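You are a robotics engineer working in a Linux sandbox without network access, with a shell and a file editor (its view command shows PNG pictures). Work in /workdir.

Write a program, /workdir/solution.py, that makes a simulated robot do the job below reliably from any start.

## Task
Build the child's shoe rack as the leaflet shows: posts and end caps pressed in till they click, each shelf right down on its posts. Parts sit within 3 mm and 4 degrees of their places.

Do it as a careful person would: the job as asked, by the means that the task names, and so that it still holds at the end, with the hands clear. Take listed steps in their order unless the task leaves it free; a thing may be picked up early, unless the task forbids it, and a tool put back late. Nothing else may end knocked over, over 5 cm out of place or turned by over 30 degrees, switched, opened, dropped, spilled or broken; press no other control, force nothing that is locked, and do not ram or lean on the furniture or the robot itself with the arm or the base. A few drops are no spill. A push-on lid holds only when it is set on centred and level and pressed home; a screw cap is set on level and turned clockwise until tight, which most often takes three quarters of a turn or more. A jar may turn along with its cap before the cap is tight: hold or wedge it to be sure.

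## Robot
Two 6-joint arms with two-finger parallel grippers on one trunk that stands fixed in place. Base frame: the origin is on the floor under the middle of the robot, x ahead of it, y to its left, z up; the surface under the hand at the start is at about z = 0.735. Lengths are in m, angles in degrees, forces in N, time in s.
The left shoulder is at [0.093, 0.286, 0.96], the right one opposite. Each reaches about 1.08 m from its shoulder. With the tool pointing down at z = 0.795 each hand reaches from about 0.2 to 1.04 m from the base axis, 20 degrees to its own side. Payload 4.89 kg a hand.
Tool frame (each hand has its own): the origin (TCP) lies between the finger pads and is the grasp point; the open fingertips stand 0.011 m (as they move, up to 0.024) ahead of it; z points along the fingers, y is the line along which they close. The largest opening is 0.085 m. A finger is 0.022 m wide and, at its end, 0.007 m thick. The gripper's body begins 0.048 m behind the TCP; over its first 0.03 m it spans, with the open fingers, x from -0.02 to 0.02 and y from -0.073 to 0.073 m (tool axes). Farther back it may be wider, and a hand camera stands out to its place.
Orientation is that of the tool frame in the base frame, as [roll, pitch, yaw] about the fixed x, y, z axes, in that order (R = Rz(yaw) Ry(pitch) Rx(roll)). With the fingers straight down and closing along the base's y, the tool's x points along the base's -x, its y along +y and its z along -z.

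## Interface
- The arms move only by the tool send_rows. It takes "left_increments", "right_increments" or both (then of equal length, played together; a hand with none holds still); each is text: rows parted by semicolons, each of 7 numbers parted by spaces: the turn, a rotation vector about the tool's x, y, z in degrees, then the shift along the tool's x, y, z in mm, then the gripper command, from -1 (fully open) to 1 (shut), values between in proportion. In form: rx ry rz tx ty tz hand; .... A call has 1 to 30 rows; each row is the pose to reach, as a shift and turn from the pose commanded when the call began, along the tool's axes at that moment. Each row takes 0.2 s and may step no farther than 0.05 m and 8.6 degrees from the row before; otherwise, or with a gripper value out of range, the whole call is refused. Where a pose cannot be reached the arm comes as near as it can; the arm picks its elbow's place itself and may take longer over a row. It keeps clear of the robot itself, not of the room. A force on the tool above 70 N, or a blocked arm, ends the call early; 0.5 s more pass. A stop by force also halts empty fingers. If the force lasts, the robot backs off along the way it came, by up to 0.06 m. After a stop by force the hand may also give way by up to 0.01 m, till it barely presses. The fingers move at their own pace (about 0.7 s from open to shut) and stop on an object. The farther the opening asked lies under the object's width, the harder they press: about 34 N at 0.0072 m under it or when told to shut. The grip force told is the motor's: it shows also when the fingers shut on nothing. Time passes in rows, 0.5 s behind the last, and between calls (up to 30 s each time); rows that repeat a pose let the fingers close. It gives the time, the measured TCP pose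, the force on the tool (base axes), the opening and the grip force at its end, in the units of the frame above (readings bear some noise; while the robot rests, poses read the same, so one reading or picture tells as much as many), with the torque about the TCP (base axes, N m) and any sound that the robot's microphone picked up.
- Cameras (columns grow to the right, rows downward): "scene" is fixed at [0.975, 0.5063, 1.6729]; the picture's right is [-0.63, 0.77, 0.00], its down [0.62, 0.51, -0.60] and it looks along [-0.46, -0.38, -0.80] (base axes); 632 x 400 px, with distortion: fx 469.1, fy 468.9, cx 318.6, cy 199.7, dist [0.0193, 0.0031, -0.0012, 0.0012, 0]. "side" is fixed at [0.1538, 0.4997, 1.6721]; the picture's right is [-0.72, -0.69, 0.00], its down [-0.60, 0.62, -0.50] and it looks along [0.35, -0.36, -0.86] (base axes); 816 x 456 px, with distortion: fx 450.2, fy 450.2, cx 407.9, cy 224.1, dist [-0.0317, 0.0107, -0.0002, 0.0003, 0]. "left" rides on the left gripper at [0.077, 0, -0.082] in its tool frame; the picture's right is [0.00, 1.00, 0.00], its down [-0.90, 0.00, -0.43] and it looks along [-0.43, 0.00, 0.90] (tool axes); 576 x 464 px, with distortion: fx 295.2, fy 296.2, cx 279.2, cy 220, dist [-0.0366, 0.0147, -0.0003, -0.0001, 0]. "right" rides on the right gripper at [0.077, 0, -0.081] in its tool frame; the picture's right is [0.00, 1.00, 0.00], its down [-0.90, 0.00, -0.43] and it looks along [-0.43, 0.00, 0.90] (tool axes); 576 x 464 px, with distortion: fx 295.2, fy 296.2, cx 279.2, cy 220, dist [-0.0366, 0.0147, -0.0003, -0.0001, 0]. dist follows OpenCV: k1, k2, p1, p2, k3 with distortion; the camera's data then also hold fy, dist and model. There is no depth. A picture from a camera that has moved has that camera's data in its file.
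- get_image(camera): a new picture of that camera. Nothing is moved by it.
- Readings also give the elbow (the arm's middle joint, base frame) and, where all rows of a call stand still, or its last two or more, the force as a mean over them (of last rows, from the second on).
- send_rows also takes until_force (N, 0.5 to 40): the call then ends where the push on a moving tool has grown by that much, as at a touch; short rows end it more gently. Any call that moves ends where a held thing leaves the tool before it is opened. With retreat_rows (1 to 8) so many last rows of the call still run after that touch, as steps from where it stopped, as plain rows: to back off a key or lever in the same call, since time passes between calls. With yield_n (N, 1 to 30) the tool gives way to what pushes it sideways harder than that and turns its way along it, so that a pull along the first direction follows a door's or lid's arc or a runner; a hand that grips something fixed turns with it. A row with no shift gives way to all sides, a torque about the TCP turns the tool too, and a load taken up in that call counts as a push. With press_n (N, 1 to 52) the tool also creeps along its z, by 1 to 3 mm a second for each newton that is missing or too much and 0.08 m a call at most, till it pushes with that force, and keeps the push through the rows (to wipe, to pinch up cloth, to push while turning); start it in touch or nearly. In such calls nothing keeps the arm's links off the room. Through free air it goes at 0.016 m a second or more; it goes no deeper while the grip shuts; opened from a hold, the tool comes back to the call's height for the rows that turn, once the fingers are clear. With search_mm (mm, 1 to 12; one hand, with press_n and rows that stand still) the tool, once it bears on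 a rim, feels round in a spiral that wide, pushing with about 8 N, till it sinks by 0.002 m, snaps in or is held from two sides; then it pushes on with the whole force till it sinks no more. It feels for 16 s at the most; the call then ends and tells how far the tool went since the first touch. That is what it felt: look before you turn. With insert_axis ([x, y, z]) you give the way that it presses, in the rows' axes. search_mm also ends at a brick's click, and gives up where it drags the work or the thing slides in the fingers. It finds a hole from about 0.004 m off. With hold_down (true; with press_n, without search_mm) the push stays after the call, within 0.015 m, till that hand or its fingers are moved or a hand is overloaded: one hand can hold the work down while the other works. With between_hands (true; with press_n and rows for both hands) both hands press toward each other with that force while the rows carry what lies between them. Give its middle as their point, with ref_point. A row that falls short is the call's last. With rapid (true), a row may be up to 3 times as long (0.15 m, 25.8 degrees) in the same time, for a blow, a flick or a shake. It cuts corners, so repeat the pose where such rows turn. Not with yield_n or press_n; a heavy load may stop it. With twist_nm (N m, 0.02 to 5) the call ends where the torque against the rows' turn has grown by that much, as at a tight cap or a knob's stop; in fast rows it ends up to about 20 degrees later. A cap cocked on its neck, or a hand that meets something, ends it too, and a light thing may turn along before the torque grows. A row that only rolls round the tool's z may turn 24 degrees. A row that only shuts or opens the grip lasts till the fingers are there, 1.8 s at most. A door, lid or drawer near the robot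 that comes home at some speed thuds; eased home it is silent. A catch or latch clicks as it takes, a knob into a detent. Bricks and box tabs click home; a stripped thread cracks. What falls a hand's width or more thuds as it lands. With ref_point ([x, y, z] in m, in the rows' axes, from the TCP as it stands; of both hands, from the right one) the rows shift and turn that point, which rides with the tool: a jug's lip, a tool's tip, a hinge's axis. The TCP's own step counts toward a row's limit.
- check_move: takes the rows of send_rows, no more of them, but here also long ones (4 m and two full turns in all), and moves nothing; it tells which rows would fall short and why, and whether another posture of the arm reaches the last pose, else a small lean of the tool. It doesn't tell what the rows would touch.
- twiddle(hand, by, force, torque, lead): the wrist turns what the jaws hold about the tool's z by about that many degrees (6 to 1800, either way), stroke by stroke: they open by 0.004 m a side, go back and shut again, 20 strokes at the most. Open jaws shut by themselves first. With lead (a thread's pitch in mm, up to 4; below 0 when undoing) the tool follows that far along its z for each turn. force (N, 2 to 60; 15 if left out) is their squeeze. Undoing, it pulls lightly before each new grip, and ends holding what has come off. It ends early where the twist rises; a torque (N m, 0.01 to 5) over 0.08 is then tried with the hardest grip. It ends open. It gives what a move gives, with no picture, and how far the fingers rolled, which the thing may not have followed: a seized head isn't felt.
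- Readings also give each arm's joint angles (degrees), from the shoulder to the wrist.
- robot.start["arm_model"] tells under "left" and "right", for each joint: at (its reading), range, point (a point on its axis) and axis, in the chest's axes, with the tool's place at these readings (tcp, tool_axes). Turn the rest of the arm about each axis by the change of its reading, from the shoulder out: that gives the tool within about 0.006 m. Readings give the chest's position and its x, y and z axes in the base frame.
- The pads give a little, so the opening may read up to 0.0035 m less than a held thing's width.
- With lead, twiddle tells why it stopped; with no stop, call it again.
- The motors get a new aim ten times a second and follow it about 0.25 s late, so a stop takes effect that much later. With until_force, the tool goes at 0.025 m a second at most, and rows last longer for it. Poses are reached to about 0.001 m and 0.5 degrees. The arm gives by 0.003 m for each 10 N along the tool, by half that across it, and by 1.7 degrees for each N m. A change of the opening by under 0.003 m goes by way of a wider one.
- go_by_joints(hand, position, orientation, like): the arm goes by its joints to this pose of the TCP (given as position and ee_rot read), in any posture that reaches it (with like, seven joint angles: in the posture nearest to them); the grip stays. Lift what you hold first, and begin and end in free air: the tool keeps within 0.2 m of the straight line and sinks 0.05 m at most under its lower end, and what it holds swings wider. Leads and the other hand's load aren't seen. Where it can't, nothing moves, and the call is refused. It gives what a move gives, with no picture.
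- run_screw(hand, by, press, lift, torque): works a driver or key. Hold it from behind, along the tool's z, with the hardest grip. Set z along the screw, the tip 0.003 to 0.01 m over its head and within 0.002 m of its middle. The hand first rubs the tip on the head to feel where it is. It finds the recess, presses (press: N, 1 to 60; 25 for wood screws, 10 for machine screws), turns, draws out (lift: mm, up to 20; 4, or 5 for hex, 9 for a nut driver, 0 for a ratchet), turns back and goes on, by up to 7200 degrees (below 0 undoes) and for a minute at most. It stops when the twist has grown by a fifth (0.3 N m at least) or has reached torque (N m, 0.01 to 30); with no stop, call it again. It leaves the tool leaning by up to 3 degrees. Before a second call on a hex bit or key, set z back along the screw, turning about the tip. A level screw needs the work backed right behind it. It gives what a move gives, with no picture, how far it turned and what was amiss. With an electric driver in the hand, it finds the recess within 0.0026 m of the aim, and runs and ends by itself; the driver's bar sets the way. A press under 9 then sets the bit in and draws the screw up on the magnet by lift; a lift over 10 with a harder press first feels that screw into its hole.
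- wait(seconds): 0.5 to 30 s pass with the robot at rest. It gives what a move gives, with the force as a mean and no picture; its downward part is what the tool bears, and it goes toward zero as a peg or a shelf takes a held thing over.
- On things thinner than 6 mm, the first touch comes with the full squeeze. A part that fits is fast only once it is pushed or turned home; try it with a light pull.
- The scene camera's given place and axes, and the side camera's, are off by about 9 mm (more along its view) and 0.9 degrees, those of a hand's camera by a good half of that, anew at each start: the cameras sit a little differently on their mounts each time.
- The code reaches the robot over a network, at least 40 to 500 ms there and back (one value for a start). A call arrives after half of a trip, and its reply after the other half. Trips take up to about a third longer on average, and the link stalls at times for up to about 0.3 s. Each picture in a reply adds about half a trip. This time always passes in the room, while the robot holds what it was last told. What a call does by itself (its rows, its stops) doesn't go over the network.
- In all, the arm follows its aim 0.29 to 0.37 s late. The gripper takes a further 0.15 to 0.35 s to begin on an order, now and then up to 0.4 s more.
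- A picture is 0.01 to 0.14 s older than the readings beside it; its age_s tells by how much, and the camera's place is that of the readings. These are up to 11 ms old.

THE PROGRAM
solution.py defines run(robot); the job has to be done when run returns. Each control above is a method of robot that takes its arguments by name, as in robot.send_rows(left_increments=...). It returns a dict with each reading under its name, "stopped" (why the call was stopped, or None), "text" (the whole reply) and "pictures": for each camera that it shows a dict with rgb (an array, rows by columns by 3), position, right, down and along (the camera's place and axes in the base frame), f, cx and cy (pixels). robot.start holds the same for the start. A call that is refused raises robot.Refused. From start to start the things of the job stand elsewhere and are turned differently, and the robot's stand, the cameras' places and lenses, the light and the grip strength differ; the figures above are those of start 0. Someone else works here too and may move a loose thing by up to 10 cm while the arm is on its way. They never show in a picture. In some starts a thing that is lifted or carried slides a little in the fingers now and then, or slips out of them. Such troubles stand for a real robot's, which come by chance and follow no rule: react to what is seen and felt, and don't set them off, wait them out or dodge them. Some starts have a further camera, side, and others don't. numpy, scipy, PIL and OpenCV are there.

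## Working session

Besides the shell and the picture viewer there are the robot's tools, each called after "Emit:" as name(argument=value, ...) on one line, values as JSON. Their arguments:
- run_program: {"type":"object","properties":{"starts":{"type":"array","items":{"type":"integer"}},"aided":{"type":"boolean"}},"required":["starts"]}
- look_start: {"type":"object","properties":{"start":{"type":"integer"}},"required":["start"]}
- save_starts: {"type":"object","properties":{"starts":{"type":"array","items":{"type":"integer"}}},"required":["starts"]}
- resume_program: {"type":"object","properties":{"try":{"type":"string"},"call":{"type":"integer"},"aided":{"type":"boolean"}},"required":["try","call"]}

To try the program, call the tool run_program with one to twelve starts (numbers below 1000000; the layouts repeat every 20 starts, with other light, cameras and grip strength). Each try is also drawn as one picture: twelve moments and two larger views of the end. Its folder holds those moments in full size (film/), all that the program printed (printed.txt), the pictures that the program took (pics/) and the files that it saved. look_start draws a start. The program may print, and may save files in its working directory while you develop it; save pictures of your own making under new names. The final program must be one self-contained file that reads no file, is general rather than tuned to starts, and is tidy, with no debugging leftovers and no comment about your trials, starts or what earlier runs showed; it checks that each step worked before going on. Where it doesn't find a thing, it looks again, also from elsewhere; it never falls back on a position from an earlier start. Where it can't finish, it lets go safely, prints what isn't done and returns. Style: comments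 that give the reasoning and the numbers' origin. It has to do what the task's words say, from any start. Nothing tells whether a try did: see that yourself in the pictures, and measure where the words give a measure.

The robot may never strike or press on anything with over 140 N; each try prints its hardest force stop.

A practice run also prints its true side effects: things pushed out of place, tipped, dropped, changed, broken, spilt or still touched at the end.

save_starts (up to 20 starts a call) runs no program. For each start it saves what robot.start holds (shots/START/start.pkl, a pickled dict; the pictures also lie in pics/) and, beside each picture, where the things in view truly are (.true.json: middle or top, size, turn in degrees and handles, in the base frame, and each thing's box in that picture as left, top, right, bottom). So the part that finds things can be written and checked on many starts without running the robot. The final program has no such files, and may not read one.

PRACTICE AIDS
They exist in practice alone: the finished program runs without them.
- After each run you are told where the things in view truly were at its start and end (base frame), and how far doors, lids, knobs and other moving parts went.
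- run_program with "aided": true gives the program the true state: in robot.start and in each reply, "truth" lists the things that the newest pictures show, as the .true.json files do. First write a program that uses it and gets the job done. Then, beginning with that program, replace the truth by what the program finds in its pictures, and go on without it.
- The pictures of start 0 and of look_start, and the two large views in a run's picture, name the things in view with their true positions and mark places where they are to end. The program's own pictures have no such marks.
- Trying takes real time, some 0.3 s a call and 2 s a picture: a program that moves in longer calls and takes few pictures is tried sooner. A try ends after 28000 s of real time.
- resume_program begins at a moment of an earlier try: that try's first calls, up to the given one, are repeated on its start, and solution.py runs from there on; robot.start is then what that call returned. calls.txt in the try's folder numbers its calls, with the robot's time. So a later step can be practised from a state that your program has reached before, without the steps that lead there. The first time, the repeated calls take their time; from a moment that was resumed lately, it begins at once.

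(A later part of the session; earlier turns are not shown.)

```bash
cd /workdir; ls; wc -l src/*
```

```text
aided1.py
ba0.py
build.py
core.py
lib0.py
mont.py
pics
runs
shots
solution.py
src
start0
tmp
   206 src/a_parts.py
   417 src/b_vision.py
   208 src/c_motion.py
    85 src/d_grasps.py
   760 src/e_task.py
    85 src/z_dev.py
    24 src/z_drop.py
    18 src/z_resume.py
    29 src/z_slip.py
     7 src/z_stop.py
  1839 total
```

```bash
cd /workdir; cat src/a_parts.py; cat build.py
```

```text
"""Build the child's shoe rack: blue shelf, four posts, yellow shelf, four posts,
red shelf, four end caps, in the order that the leaflet shows.

Everything is measured with the hand cameras, by laying the outlines of the parts'
models on the edges in the pictures. Each part is looked at before it is grasped,
again in the fingers, and again over its place; a click, the depth reached and a
last look tell whether it is home. A part that has fallen is searched for, set
upright and fitted like any other.

Lengths are in m, angles in degrees, forces in N. A pose is a 4 x 4 matrix.
"""
import itertools

import cv2
import numpy as np
from numpy.linalg import inv, norm
from scipy.ndimage import map_coordinates
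from scipy.spatial import ConvexHull, cKDTree
from scipy.spatial.distance import cdist
from scipy.spatial.transform import Rotation

# ------------------------------------------------------------------ poses

UP = np.array([0.0, 0.0, 1.0])


def frame(place=(0, 0, 0), axes=np.eye(3)):
    pose = np.eye(4)
    pose[:3, :3], pose[:3, 3] = axes, place
    return pose


def apply(pose, points):
    return np.asarray(points, float) @ pose[:3, :3].T + pose[:3, 3]


def shifted(pose, by):
    return frame(by) @ pose


def twist(six):
    """The pose for a shift and a rotation vector (in radians)."""
    return frame(six[:3], cv2.Rodrigues(np.array(six[3:6], float))[0])


def turn(order, angles):
    return Rotation.from_euler(order, angles, degrees=True).as_matrix()


def rotvec(axes):
    return Rotation.from_matrix(axes).as_rotvec()


def down(yaw=0.0, pitch=0.0, roll=0.0):
    """Tool axes, fingers down, camera on the robot's side; pitch < 0 leans the wrist that way."""
    return turn('xyz', [roll, pitch, yaw]) @ np.diag([-1.0, 1.0, -1.0])


def swing(start, end):
    """The shortest rotation that takes one unit vector to another."""
    axis = np.cross(start, end)
    angle = np.arctan2(norm(axis), np.dot(start, end))
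    return Rotation.from_rotvec(axis / max(norm(axis), 1e-12) * angle).as_matrix()


def tilt(pose):
    return np.degrees(np.arccos(np.clip(pose[2, 2], -1, 1)))


def heading(pose):
    return np.degrees(np.arctan2(pose[1, 0], pose[0, 0]))


def levelled(pose):
    """A shelf's pose made level; it is the same after half a turn, so its x is taken to point ahead."""
    return frame(pose[:3, 3], turn('z', (heading(pose) + 90) % 180 - 90))


def between(start, end, stride, angle=7.5):
    """Poses after start, up to end, at most stride and angle apart (a row may turn 8.6)."""
    shift, spin = end[:3, 3] - start[:3, 3], rotvec(start[:3, :3].T @ end[:3, :3])
    count = int(max(norm(shift) / stride, np.degrees(norm(spin)) / angle)) + 1
    return [shifted(start @ twist([0, 0, 0, *spin * k / count]), shift * k / count)
            for k in range(1, count + 1)]


# ------------------------------------------------------------------ the parts
# Sizes are those of the kit, measured from calibrated pictures. A shelf's origin is
# its middle, with x along the slats; that of a peg (post or cap) is the middle of
# its foot, with z along it.

TABLE = 0.735                 # given as approximate; the true height is measured
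BOARD = 0.008                 # thickness of the work board that the kit lies on
SHELVES = ('blue', 'yellow', 'red')   # bottom to top, as on the leaflet
PEGS = ('post', 'post', 'cap')        # what goes into the sockets of each
CORNERS = [np.array([x, y, 0.0]) for x in (0.096, -0.096) for y in (-0.121, 0.121)]
RIM = 0.018                   # a socket's mouth above and below the shelf's middle
DEPTH = 0.016                 # how far a peg goes into a socket
SLAT_TOP = 0.0113
SLAT_PITCH = 0.041
COUNT = {'post': 8, 'cap': 4}
LENGTH = {'post': 0.14, 'cap': 0.0295}
WIDTH = {'post': 0.019, 'cap': 0.028, 'shelf': 0.018}   # where the fingers take hold
STOREY = LENGTH['post'] + 2 * (RIM - DEPTH)
BLOCK_FLOOR = 0.004           # a post in its wooden block stands this far above the board


def lathe(profile, at=(0, 0, 0)):
    """Corners of a body of revolution with a profile of (radius, height) pairs."""
    angle = np.linspace(0, 2 * np.pi, 32, endpoint=False)
    return np.vstack([np.c_[r * np.cos(angle), r * np.sin(angle), np.full(32, z)]
                      for r, z in profile]) + at


def bar(middle, half, bevel=0.001):
    """Corners of a box with bevelled edges."""
    signs = np.array(list(itertools.product((-1, 1), repeat=3)))
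    return np.vstack([middle + signs * (half - bevel * (1 - axis)) for axis in np.eye(3)])


# Each solid is a list of convex pieces.
SOLID = {
    'shelf': [bar((0, SLAT_PITCH * k, 0.0062), (0.096, 0.0089, 0.0051)) for k in range(-2, 3)]
    + [bar((0.096 * s, 0, 0.0032), (0.0029, 0.110, 0.0096)) for s in (-1, 1)]
    + [bar((0, 0.121 * s, 0.0032), (0.085, 0.0029, 0.0096)) for s in (-1, 1)]
    + [lathe([(0.0128, -RIM), (0.0138, -0.017), (0.0138, 0.017), (0.0128, RIM)], corner)
       for corner in CORNERS],
    'post': [lathe([(0.008, 0), (0.0095, 0.0015), (0.0095, 0.1385), (0.008, 0.14)])],
    'cap': [lathe([(0.0085, 0), (0.0095, 0.001), (0.0095, 0.0155)]),
            lathe([(0.014, 0.0155), (0.014, 0.0256), (0.010, 0.0295)])],
    'block': [bar((0, 0, 0.011), (0.025, 0.105, 0.011))],
}
# The leaflet is an A3 card that leans back by 28.5 degrees; its origin is the middle of its foot.
CARD = [np.array([(x, y, z) for x, z in ((0, 0.002), (0.142, 0.263)) for y in (-0.21, 0.21)])]
BORES = [lathe([(0.0098, 0.0155)], corner) for corner in CORNERS]   # below the chamfer
POST_TOP = [lathe([(0.0078, 0.14)])]                                # the tube's dark inside


def filled(pieces, spacing=0.004):
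    """Points that fill a solid, for the checks of clearance."""
    points = []
    for piece in pieces:
        grid = np.array(list(itertools.product(*[
            np.linspace(low, high, int((high - low) / spacing) + 2)
            for low, high in zip(piece.min(0), piece.max(0))])))
        faces = ConvexHull(piece).equations
        points.append(grid[(grid @ faces[:, :3].T + faces[:, 3]).max(1) < 0.001])
    return np.vstack(points)


CLOUD = {kind: filled(pieces) for kind, pieces in SOLID.items()}


class Part:
    """A post, cap, shelf (named by its colour) or block, and where it is believed to be."""

    def __init__(self, name, pose):
        self.name, self.pose = name, pose
        self.kind = 'shelf' if name in SHELVES else name

    @property
    def middle(self):
        return apply(self.pose, UP * LENGTH.get(self.kind, 0) / 2)

    @property
    def fallen(self):
        return tilt(self.pose) > (2 if self.kind == 'shelf' else 12)


def peg_pose(kind, middle, axis):
    """A peg is round, so its y may be taken level. Nearly on end, it stands on that end."""
    lean, bearing = np.degrees([np.arccos(np.clip(axis[2], -1, 1)), np.arctan2(axis[1], axis[0])])
    axes = turn('yz', [lean, bearing] if 12 < lean < 168 else [180 * (lean > 90), 0])
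    return frame(middle - axes[:, 2] * LENGTH[kind] / 2, axes)


def finger_balls(opening):
    """Balls (x, y, z, radius) in the tool frame that cover the fingers and their links.

    A fingertip rides on a link 0.05715 long, so it moves ahead as the grip closes:
    from 0.011 to 0.024 before the TCP, as the robot's description says.
    """
    y = max(opening, 0) / 2
    z = np.sqrt(0.05715 ** 2 - (y - 0.0048) ** 2) - 0.0766
    swung = np.arcsin(0.0376 / 0.05715) - np.arcsin((y - 0.0048) / 0.05715) - 0.12
    knee = (0.0306 + 0.0317 * np.cos(swung), 0.0317 * np.sin(swung) - 0.083)
    links = [  # the two ends (y, z), half the thickness, half the width along x
        ((y + 0.0035, z + 0.041), (y + 0.0035, z + 0.008), 0.0035, 0.011),
        ((y + 0.008, z + 0.024), (y + 0.011, z + 0.002), 0.005, 0.008),
        ((y + 0.010, z), (y + 0.026, z - 0.0065), 0.007, 0.0135),
        ((y + 0.026, z - 0.0065), knee, 0.007, 0.0135),
        ((y + 0.008, z), (0.0127, -0.0766), 0.007, 0.0195),
        (knee, (0.0306, -0.083), 0.007, 0.0135),
        ((0.005, -0.059), (0.02, -0.059), 0.011, 0.022)]
    return np.array([
        (x, side * u, v, radius)
        for start, end, radius, half in links
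        for u, v in np.linspace(start, end, int(norm(np.subtract(start, end)) / radius / 1.2) + 2)
        for x in np.linspace(radius - half, half - radius, int(1.5 * (half / radius - 1)) + 2)
        for side in (-1, 1)])


# The rest of the hand, with about 0.005 to spare: its body up to the flange, the
# camera on its stalk, and the box opposite the camera.
HAND_BALLS = np.array([(0, 0, z, 0.046) for z in (-0.1, -0.13, -0.16, -0.19)] + [
    (0.08, 0, -0.095, 0.03), (0.05, 0, -0.11, 0.025), (-0.045, 0, -0.095, 0.03)])
import sys,glob
parts=sorted(glob.glob('/workdir/src/[a-y]_*.py'))
core=''.join(open(f).read() for f in parts)
open('/workdir/core.py','w').write(core)
if len(sys.argv)>1:
    extra=''.join('\n\n'+open('/workdir/src/'+f+'.py').read() for f in sys.argv[1:] if f!='final')
    open('/workdir/solution.py','w').write(core+extra)
```

```bash
cd /workdir; cat src/b_vision.py
```

```text
# ------------------------------------------------------------------ seeing

# Colours are told by ratios of the channels, which hardly change with the light.
# Each shelf has weights for log R, G, B and a bound between it and the wood.
HUE = {'blue': ((-1, 0, 1), 0.25), 'red': ((1, -1, 0), 0.52), 'yellow': ((-1, 2, -1), 0.42)}
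CELL = 0.002                  # a pixel of the plan views that are searched


def cue_of(colours, cue):
    """How much colours look like a shelf's plastic, a white cap or a dark hole."""
    logs = np.log(colours + 8)
    if cue in HUE:
        return logs @ np.float32(HUE[cue][0])
    if cue == 'white':
        return 1.2 * logs.min(-1) - logs.max(-1)
    return -logs.max(-1)


def sample(image, pixels, order=1):
    return map_coordinates(image, [pixels[..., 1], pixels[..., 0]], order=order, mode='nearest')


def camera_pose(picture):
    axes = np.array([picture['right'], picture['down'], picture['along']]).T
    return frame(picture['position'], Rotation.from_matrix(axes).as_matrix())


class View:
    """A hand camera's picture, undistorted, with its pose and what the fingers hide."""

    def __init__(self, picture, mount, error, opening):
        self.lens = np.array([[picture['f'], 0, picture['cx']],
                              [0, picture['fy'], picture['cy']], [0, 0, 1]])
        size = picture['rgb'].shape[1::-1]
        maps = cv2.initUndistortRectifyMap(self.lens, np.array(picture['dist'], float), None,
                                           self.lens, size, cv2.CV_32FC1)
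        rgb = cv2.remap(picture['rgb'], *maps, cv2.INTER_CUBIC, borderMode=cv2.BORDER_REPLICATE)
        self.rgb = cv2.GaussianBlur(rgb.astype(np.float32), (0, 0), 0.6)
        self.told = camera_pose(picture)
        self.tool = self.told @ inv(mount)
        self.correct(error)
        self.hidden = np.ones(size[::-1], np.uint8)
        self.hidden[3:-3, 3:-3] = 0
        balls = finger_balls(opening)
        spots = apply(self.eye @ self.tool, balls[:, :3])
        for depth, (u, v), radius in zip(spots[:, 2], self.pixels(spots), balls[:, 3]):
            if depth > 0.015:
                cv2.circle(self.hidden, (int(u), int(v)), int(picture['f'] * radius / depth + 3), 1, -1)

    def correct(self, error):
        """Allow for how the camera sits on its mount; eye takes the base frame to its own."""
        self.eye = inv(self.told @ twist(error))
        self.place = inv(self.eye)[:3, 3]

    def pixels(self, points):
        return (points @ self.lens.T)[..., :2] / np.maximum(points[..., 2:], 1e-3)

    def hull(self, points):
        """Pixels of a convex piece's corners, and the indices of those on its outline."""
        pixels = self.pixels(points)
        return pixels, cv2.convexHull(pixels.astype(np.float32), returnPoints=False)[:, 0]

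    def cover(self, mask, pieces, seen_as):
        """Paint into mask what these pieces, at that pose before the camera, cover."""
        for piece in pieces:
            points = apply(seen_as, piece)
            if points[:, 2].min() > 0.01:
                pixels, rim = self.hull(points)
                cv2.fillConvexPoly(mask, np.int32(pixels[rim] * 16), 1, shift=4)
        return mask

    def plan(self, image, corner, size):
        """An image of this view as a map of the level plane through corner; NaN if unseen."""
        cells = frame(corner) @ np.array([[0, CELL, 0], [CELL, 0, 0], [0, 0, 0], [0, 0, 1]])
        image = np.where(self.hidden, np.nan, image).astype(np.float32)
        return cv2.warpPerspective(image, self.lens @ (self.eye @ cells)[:3], size[::-1],
                                   flags=cv2.INTER_LINEAR | cv2.WARP_INVERSE_MAP, borderValue=np.nan)


def outline(view, pieces, seen_as, spacing=4):
    """Model points, about spacing pixels apart, on the visible outline, and its normals."""
    points, normals = [np.zeros((0, 3))], [np.zeros((0, 2))]
    for piece in pieces:
        seen = apply(seen_as, piece)
        if seen[:, 2].min() < 0.01:
            continue
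        pixels, a = view.hull(seen)
        b = np.roll(a, -1)
        side = pixels[b] - pixels[a]
        length = norm(side, axis=1) + 1e-9
        ends = np.cumsum(length)
        way = np.linspace(0, ends[-1], int(np.clip(ends[-1] / spacing, 16, 400)), endpoint=False)
        k = np.searchsorted(ends, way, 'right')
        share = 1 - (ends[k] - way) / length[k]
        share *= seen[a[k], 2] / (share * seen[a[k], 2] + (1 - share) * seen[b[k], 2])  # perspective
        points.append(piece[a[k]] + (piece[b[k]] - piece[a[k]]) * share[:, None])
        normals.append(side[k, ::-1] * (1, -1) / length[k, None])
    points, normals = np.vstack(points), np.vstack(normals)
    pixels = view.pixels(apply(seen_as, points))
    covered = view.cover(view.hidden.copy(), pieces, seen_as)
    lost = (sample(view.hidden, pixels, 0) | sample(covered, pixels + 2.5 * normals, 0)
            | sample(covered, pixels + 4 * normals, 0))
    return points[lost == 0], normals[lost == 0]


def edges(view, pixels, normals, cue, reach):
    """For each pixel the offset along its normal of the best edge within reach, and its strength.

    The cue chooses the edge (with 'any', every change of colour counts). Its exact place
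    comes from the plain colours, since a logarithm would draw it to the darker side.
    """
    offsets = np.arange(-reach - 1.5, reach + 1.6, 0.5)
    line = pixels[:, None] + normals[:, None] * offsets[:, None]
    colours = np.stack([sample(view.rgb[..., c], line) for c in range(3)], -1)
    if cue == 'any':
        slope = norm(np.gradient(np.log(colours + 8), 0.5, axis=1), axis=2) / np.sqrt(3)
    else:
        slope = -np.gradient(cue_of(colours, cue), 0.5, axis=1)
    best = 3 + (slope * np.exp(-0.2 * (offsets / reach) ** 2))[:, 3:-3].argmax(1)
    row, near = np.arange(len(pixels)), best[:, None] + np.arange(-3, 4)
    strength = slope[row, best] * (slope[row, best] > 0.97 * slope[row[:, None], near].max(1))
    weight = np.einsum('ijc,ic->ij', np.gradient(colours, axis=1)[row[:, None], near],
                       colours[row, best + 3] - colours[row, best - 3])
    weight = np.maximum(weight - 0.4 * weight.max(1, keepdims=True), 0) + 1e-9
    return (weight * offsets[near]).sum(1) / weight.sum(1), strength


FAINT = 0.02   # the least change of a cue per pixel that is an edge and not grain


def match(view, pieces, cue, seen_as, reach):
    """Outline points with their normals, and the pixels and strengths of the edges found."""
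    points, normals = outline(view, pieces, seen_as, 4 if cue in HUE else 2)
    seen = apply(seen_as, points)
    if cue == 'bore':   # beyond some 42 degrees the near rim hides the chamfer's edge
        open_to_view = -seen @ seen_as[:3, 2] > 0.74 * norm(seen, axis=1)
        points, normals, seen = points[open_to_view], normals[open_to_view], seen[open_to_view]
    pixels = view.pixels(seen)
    offset, strength = edges(view, pixels, normals, cue, reach)
    return points, normals, pixels + normals * offset[:, None], strength


def track(sights, spread, reaches):
    """Find the numbers x that lay the outlines on the pictures' edges (robust Gauss-Newton).

    A sight is (view, pieces, cue, pose before the camera as a function of x). x is expected
    within spread of zero; the search reaches fewer pixels each round. Also gives, for each
    sight, how many outline points lie within a pixel of an edge and how many are visible.
    """
    x, prior = np.zeros(len(spread)), np.array(spread, float) ** -2

    def misses(x):
        return [np.sum((view.pixels(apply(seen_as(x), points)) - goal) * normals, 1)[strength > FAINT]
                for (view, _, _, seen_as), (points, normals, goal, strength) in zip(sights, found)]

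    for reach in reaches:
        found = [match(view, pieces, cue, seen_as(x), reach) for view, pieces, cue, seen_as in sights]
        for _ in range(3):
            miss = np.concatenate(misses(x))
            slopes = np.stack([(np.concatenate(misses(x + nudge * 1e-5)) - miss) / 1e-5
                               for nudge in np.eye(len(x))], 1)
            weighted = slopes.T / (1 + (4 * miss / reach) ** 2)
            x = x - np.linalg.solve(weighted @ slopes + np.diag(prior), weighted @ miss + prior * x)
    return x, np.array([(np.sum(abs(miss) < 1), len(f[0])) for miss, f in zip(misses(x), found)])


def marks(part, free=range(4)):
    """What is looked for of a part: (pieces, cue) pairs. free names a shelf's empty sockets."""
    if part.kind == 'shelf':
        return [(SOLID['shelf'], part.name), ([BORES[k] for k in free], 'bore')]
    if part.kind == 'cap':
        return [(SOLID['cap'], 'white')]
    return [(POST_TOP, 'dark'), (SOLID['post'], 'any')]


def fit(views, looks, pose, spread, pivot=None, reaches=(7, 4, 2)):
    """Refine a pose; gives it and the share of the first mark's outline that the pictures bear out.

    spread says how far it may shift (m) along and turn (degrees) about the axes of pivot.
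    """
    pivot = frame(pose[:3, 3]) if pivot is None else pivot
    rest = inv(pivot) @ pose
    sights = [(view, pieces, cue, lambda x, start=view.eye @ pivot: start @ twist(x) @ rest)
              for pieces, cue in looks for view in views]
    x, tally = track(sights, np.r_[spread[:3], np.radians(spread[3:])], reaches)
    hits, visible = tally[:len(views)].sum(0)
    return pivot @ twist(x) @ rest, hits / max(visible, 16)


def outline_score(views, looks, pose, reach=1.5):
    """How clear the edges are within reach of the outline."""
    strengths = [match(view, pieces, cue, view.eye @ pose, reach)[3] for pieces, cue in looks for view in views]
    return np.mean([np.sqrt(np.maximum(s, 0)).sum() / (len(s) + 10) for s in strengths])


def likeliest(views, looks, poses, reach=1.5):
    return max(poses, key=lambda pose: outline_score(views, looks, pose, reach))


def window(middle, half):
    """Corner and size in cells of a plan view that reaches half (x, y) round middle."""
    return np.array(middle) - (*half, 0), tuple(int(2 * h / CELL) for h in half)


def search_shelf(view, colour, middle, half=(0.45, 0.7)):
    """The level pose, at the height of middle, at which a shelf best explains its colour."""
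    corner, size = window(middle + UP * SLAT_TOP / 2, half)
    plan = np.nan_to_num(view.plan(np.sign(cue_of(view.rgb, colour) - HUE[colour][1]), corner, size))
    plan = cv2.resize(plan, None, fx=0.5, fy=0.5, interpolation=cv2.INTER_AREA)
    best = (-np.inf, None)
    for yaw in range(-90, 90, 3):
        # +1 on the plastic, a little below 0 in the gaps and round the shelf.
        pattern = np.zeros((101, 101), np.float32)
        for pieces, value in (([bar((0, 0, 0), (0.125, 0.15, 0.01))], -0.7), (SOLID['shelf'], 1)):
            for piece in pieces:
                cells = (piece @ turn('z', yaw).T)[:, 1::-1] / (2 * CELL) + 50
                cv2.fillConvexPoly(pattern, cv2.convexHull(np.int32(cells * 16)), value, shift=4)
        score = cv2.filter2D(plan, -1, pattern, borderType=cv2.BORDER_CONSTANT)
        cell = np.array(np.unravel_index(score.argmax(), score.shape))
        if score.max() > best[0]:
            place = [*(corner[:2] + (2 * cell + 0.5) * CELL), middle[2]]
            best = (score.max(), frame(place, turn('z', yaw)))
    return best[1]


def search_leaflet(views, near):
    """The pose of the white card on the table near this one: its foot's line first, then its ends."""
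    looks, found = [(CARD, 'white')], []
    poses = [near @ frame((ahead / 100, 0, 0), turn('z', yaw)) for ahead in range(-5, 6) for yaw in range(-18, 19, 2)]
    for pose in sorted(poses, key=lambda pose: -outline_score(views, looks, pose, 4))[:5]:
        pose = likeliest(views, looks + [(CARD, 'any')], [pose @ frame((0, aside / 200, 0)) for aside in range(-32, 33)], 3)
        found.append(fit(views, looks, pose, (0.005, 0.005, 0.0001, 0.001, 0.001, 1), reaches=(5, 3, 2)))
    return max(found, key=lambda one: one[1])[0]


def peaks(score, corner, least, apart):
    """(score, place) of the summits of a plan of scores, best first."""
    score = np.nan_to_num(score, nan=-9).astype(np.float32)
    cells = np.argwhere((score > least) & (score == cv2.dilate(score, np.ones((int(apart / CELL) | 1,) * 2))))
    return sorted(((score[i, j], corner + (i * CELL, j * CELL, 0)) for i, j in cells), key=lambda p: -p[0])


def raised(plan, view, corner, rise):
    """A view's plan as it would be for things that lie higher than corner by rise."""
    scale, nadir = 1 - rise / (view.place[2] - corner[2]), (view.place - corner)[1::-1] / CELL
    return cv2.warpAffine(plan, np.c_[np.eye(2) * scale, nadir * (1 - scale)], plan.shape[::-1])


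def agreed(scores):
    """The mean of the best few views' scores: in the others something may be in the way."""
    return np.sort(np.nan_to_num(scores), 0)[-max(2, min(4, len(scores) // 2)):].mean(0)


def spot_scores(view, kind, corner, size):
    """How much each cell stands out from all round it as a post's dark top or a white cap."""
    logs = np.log(view.rgb + 8)
    light = logs.max(-1) - np.median(logs.max(-1)[view.hidden == 0])
    colour = np.ptp(logs, axis=-1)   # below 0.3 for grey under any colour cast; wood has 0.35 and more
    if kind == 'post':
        image, wrong, radii = -light - colour / 2, (light > -0.4) | (colour > 0.4), (0.004, 0.011)
    else:
        image, wrong, radii = cue_of(view.rgb, 'white'), (light < 0) | (colour > 0.35), (0.006, 0.024)
    plan, compass = view.plan(image, corner, size), np.arange(8) * np.pi / 4
    inside, outside = [
        np.sort([np.roll(plan, cells, (0, 1)) for cells in
                 np.rint(np.c_[np.cos(compass), np.sin(compass)] * radius / CELL).astype(int)], 0)
        for radius in radii]
    return (inside[1] - outside[-3]) * (1 - view.plan(wrong, corner, size))


def find_spots(views, kind, middle, span):
    """Spots, from the height of middle up by span, that several views agree on.

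    Gives (score, place, the four views that show it best) for each, the clearest first.
    """
    corner, size = window(middle, (0.45, 0.64))
    plans, spots = [np.nan_to_num(spot_scores(view, kind, corner, size)) for view in views], []
    for rise in np.arange(0, span, 0.004):
        scores = np.array([raised(plan, view, corner, rise) for plan, view in zip(plans, views)])
        for score, place in peaks(agreed(scores.clip(0, 0.6)), corner + UP * rise, 0.17, 0.02):
            row, column, _ = np.rint((place - corner) / CELL).astype(int)
            spots.append((score, place, [views[k] for k in np.argsort(-scores[:, row, column])[:4]]))
    return sorted(spots, key=lambda spot: -spot[0])


# A cap rests on its foot, on its crown, on the side of its head, or on the rims of head and foot.
CAP_RESTS = [np.eye(3), turn('y', 180)] + [turn('yz', [lean, yaw]) for lean in (74, 90) for yaw in range(0, 360, 30)]


def fit_cap(views, middle, gap):
    """The pose of a cap that lies anyhow about this place, and the share of its outline that is seen.

    From above, one on its head looks like an upright one that lies lower. gap tells how far points
    are from all else: the cap has to rest on something.
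    """
    looks, fits = [(SOLID['cap'], 'white')], []
    for rests, lowest in ((CAP_RESTS[:1], 0.007), (CAP_RESTS[1:2], 0.019), (CAP_RESTS[2:], 0.007)):
        pose = likeliest(views, looks, [frame(middle - axes[:, 2] * 0.018 - UP * lower, axes)
                                        for axes in rests for lower in np.arange(0, lowest, 0.006)], 3)
        pose, share = fit(views, looks, pose, (0.003, 0.003, 0.003, 4, 4, 15), frame(middle), (4, 3, 2))
        afloat = max(abs(gap(apply(pose, CLOUD['cap']))) - 0.003, 0)
        fits.append((outline_score(views, looks, pose, 1) + share / 2 - 20 * afloat, pose, share))
    return max(fits, key=lambda found: found[0])[1:]


class Rods:
    """Finds posts that lie or lean anyhow, as two straight edges with grey steel between.

    A rod is a row of six numbers: its middle and its direction.
    """

    def __init__(self, views, floor, ignored):
        self.views, self.floor, self.maps = views, floor, []
        for view in views:
            logs = np.log(view.rgb + 8)
            down_, right = np.gradient(logs, axis=(0, 1))
            light = logs.sum(-1)
            logs -= np.median(logs[light > np.percentile(light, 80)], 0)   # the table, under this light
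            grey = np.clip(3 - np.ptp(logs, axis=-1) / 0.12, 0, 1) * np.clip(logs.mean(-1) / 0.3 + 2.5, 0, 1)
            tensor = [(a * b).mean(-1) for a, b in ((right, right), (right, down_), (down_, down_))]
            blind = cv2.dilate(view.cover(view.hidden.copy(), ignored, view.eye), np.ones((3, 3)))
            self.maps.append(np.dstack([*tensor, grey]) * (1 - blind[..., None]))

    def score_in(self, k, rods):
        """From 0 to 1: both sides are edges all along, and neither goes on beyond the ends."""
        view = self.views[k]
        stations = np.r_[np.linspace(-0.065, 0.065, 14), -0.09, -0.078, 0.078, 0.09][:, None]
        way = rods[:, None, 3:] @ view.eye[:3, :3].T
        axis = apply(view.eye, rods[:, None, :3]) + stations * way
        across = np.cross(way, axis)
        across *= WIDTH['post'] / 2 / norm(across, axis=-1, keepdims=True)
        pixels = np.float32(view.pixels(axis + across * np.array([-1, 1, 0])[:, None, None, None]))
        run = pixels[2, :, 13] - pixels[2, :, 0]
        c, s = (run / (norm(run, axis=1, keepdims=True) + 1e-6)).T[..., None]
        xx, xy, yy, grey = np.moveaxis([cv2.remap(self.maps[k], p, None, cv2.INTER_LINEAR) for p in pixels], -1, 0)
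        along = np.maximum(c * c * xx + 2 * c * s * xy + s * s * yy, 0)
        edge = np.maximum(np.sqrt(np.maximum(xx + yy - along, 0)) - 2 * np.sqrt(along), 0)[:2]
        edge /= edge + 0.03
        sides = np.sqrt(edge[..., :14].mean(-1).prod(0)) * grey[2, :, :14].mean(-1)
        beyond = (edge[..., 14:].min(0) * grey[2, :, 14:]).reshape(-1, 2, 2).mean(-1).max(-1)
        return sides - 0.5 * beyond

    def score(self, rods):
        lowest = rods[:, 2] - abs(rods[:, 5]) * LENGTH['post'] / 2
        return agreed([self.score_in(k, rods) for k in range(len(self.views))]) - 30 * np.maximum(self.floor + 0.007 - lowest, 0)

    def seeds(self, k, height):
        """Level rods at that height through the grey pixels at which edges run one way, best first."""
        view = self.views[k]
        xx, xy, yy, _ = np.moveaxis(cv2.GaussianBlur(self.maps[k], (0, 0), 4), -1, 0)
        clear = np.hypot(xx - yy, 2 * xy) > 0.5 * (xx + yy) + 1e-4
        v, u = np.nonzero(clear & (self.maps[k][..., 3] > 0.5))
        v, u = [a[:: len(a) // 20000 + 1] for a in (v, u)]
        angle = np.arctan2(2 * xy, xx - yy)[v, u] / 2
        rays = np.array([np.c_[u - step * np.sin(angle), v + step * np.cos(angle), np.ones(len(u))] for step in (0, 5)])
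        rays = rays @ inv(view.lens).T @ view.eye[:3, :3]
        here, ahead = view.place + rays * (height - view.place[2]) / rays[..., 2:]
        rods = np.c_[here, (ahead - here) / norm(ahead - here, axis=1, keepdims=True)]
        score = self.score_in(k, rods)
        return rods[np.argsort(-score)[:np.sum(score > 0.2)]]

    def refine(self, rod, eye):
        """Climb to the best rod near by. Seen from eye it hardly changes: mostly its depth and slope do."""
        chance = np.random.default_rng(0)
        for size in (1, 1, 0.6, 0.4, 0.3, 0.2, 0.1):
            sight = (rod[:3] - eye) / norm(rod[:3] - eye)
            side = np.cross(sight, rod[3:])
            steps = np.array([np.r_[0.02 * sight, 0, 0, 0], np.r_[0.012 * rod[3:], 0, 0, 0], np.r_[0.001 * side, 0, 0, 0],
                              np.r_[0, 0, 0, 0.3 * sight], np.r_[0, 0, 0, 0.02 * side]])
            rods = np.vstack([rod, rod + chance.normal(0, size, (300, 5)) @ steps])
            rods[:, 3:] /= norm(rods[:, 3:], axis=1, keepdims=True)
            rod = rods[self.score(rods).argmax()]
        return rod

    def find(self, height, possible):
        """The best few rods of each view; possible tells for places whether a post may lie there."""
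        found = []
        for k, view in enumerate(self.views):
            rods = self.seeds(k, height)
            rods = rods[possible(rods[:, :3])]
            for _ in range(4):
                if len(rods):
                    found.append(self.refine(rods[0], view.place))
                    rods = rods[norm(rods[:, :3] - rods[0, :3], axis=1) > 0.04]
        return found


def search_fallen_shelf(views, colour, near):
    """The pose, level or not, at which a shelf best explains its colour in several views.

    Many poses are tried at random, and the better ones varied less and less, on ever sharper masks.
    """
    grid = np.array(list(itertools.product(np.arange(-0.126, 0.13, 0.015), np.arange(-15, 16) * 0.01025, [0.006])))
    plastic = cKDTree(CLOUD['shelf']).query(grid)[0] < 0.003
    weights = np.where(plastic, 1 / plastic.sum(), -1 / (~plastic).sum())
    masks = [np.float32(cue_of(view.rgb, colour) > HUE[colour][1]) * (1 - view.hidden) for view in views]
    chance, found = np.random.default_rng(0), []
    for yaw in range(0, 180, 30):
        poses = np.array([frame(near, turn('z', yaw))] * 12)
        for size in np.geomspace(1, 0.015, 16):
            changes = chance.normal(0, size, (40 * len(poses), 6)) * (0.08, 0.08, 0.08, 0.4, 0.4, 0.2)
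            poses = np.repeat(poses, 40, 0)
            changes[::40] = 0
            poses[:, :3, :3] = Rotation.from_rotvec(changes[:, 3:]).as_matrix() @ poses[:, :3, :3]
            poses[:, :3, 3] += changes[:, :3]
            score = 0
            for view, mask in zip(views, masks):
                seen = view.eye @ poses
                pixels = view.pixels(grid @ seen[:, :3, :3].transpose(0, 2, 1) + seen[:, None, :3, 3])
                blurred = cv2.GaussianBlur(mask, (0, 0), 1 + 14 * size)
                score = score + cv2.remap(blurred, np.float32(pixels), None, cv2.INTER_LINEAR) @ weights
            poses = poses[np.argsort(-score)[:12]]
        found.append((score.max(), poses[0]))
    best = max(found, key=lambda one: one[0])[1]
    return best if best[2, 2] > 0 else best @ frame((0, 0, 0.012), turn('x', 180))
```

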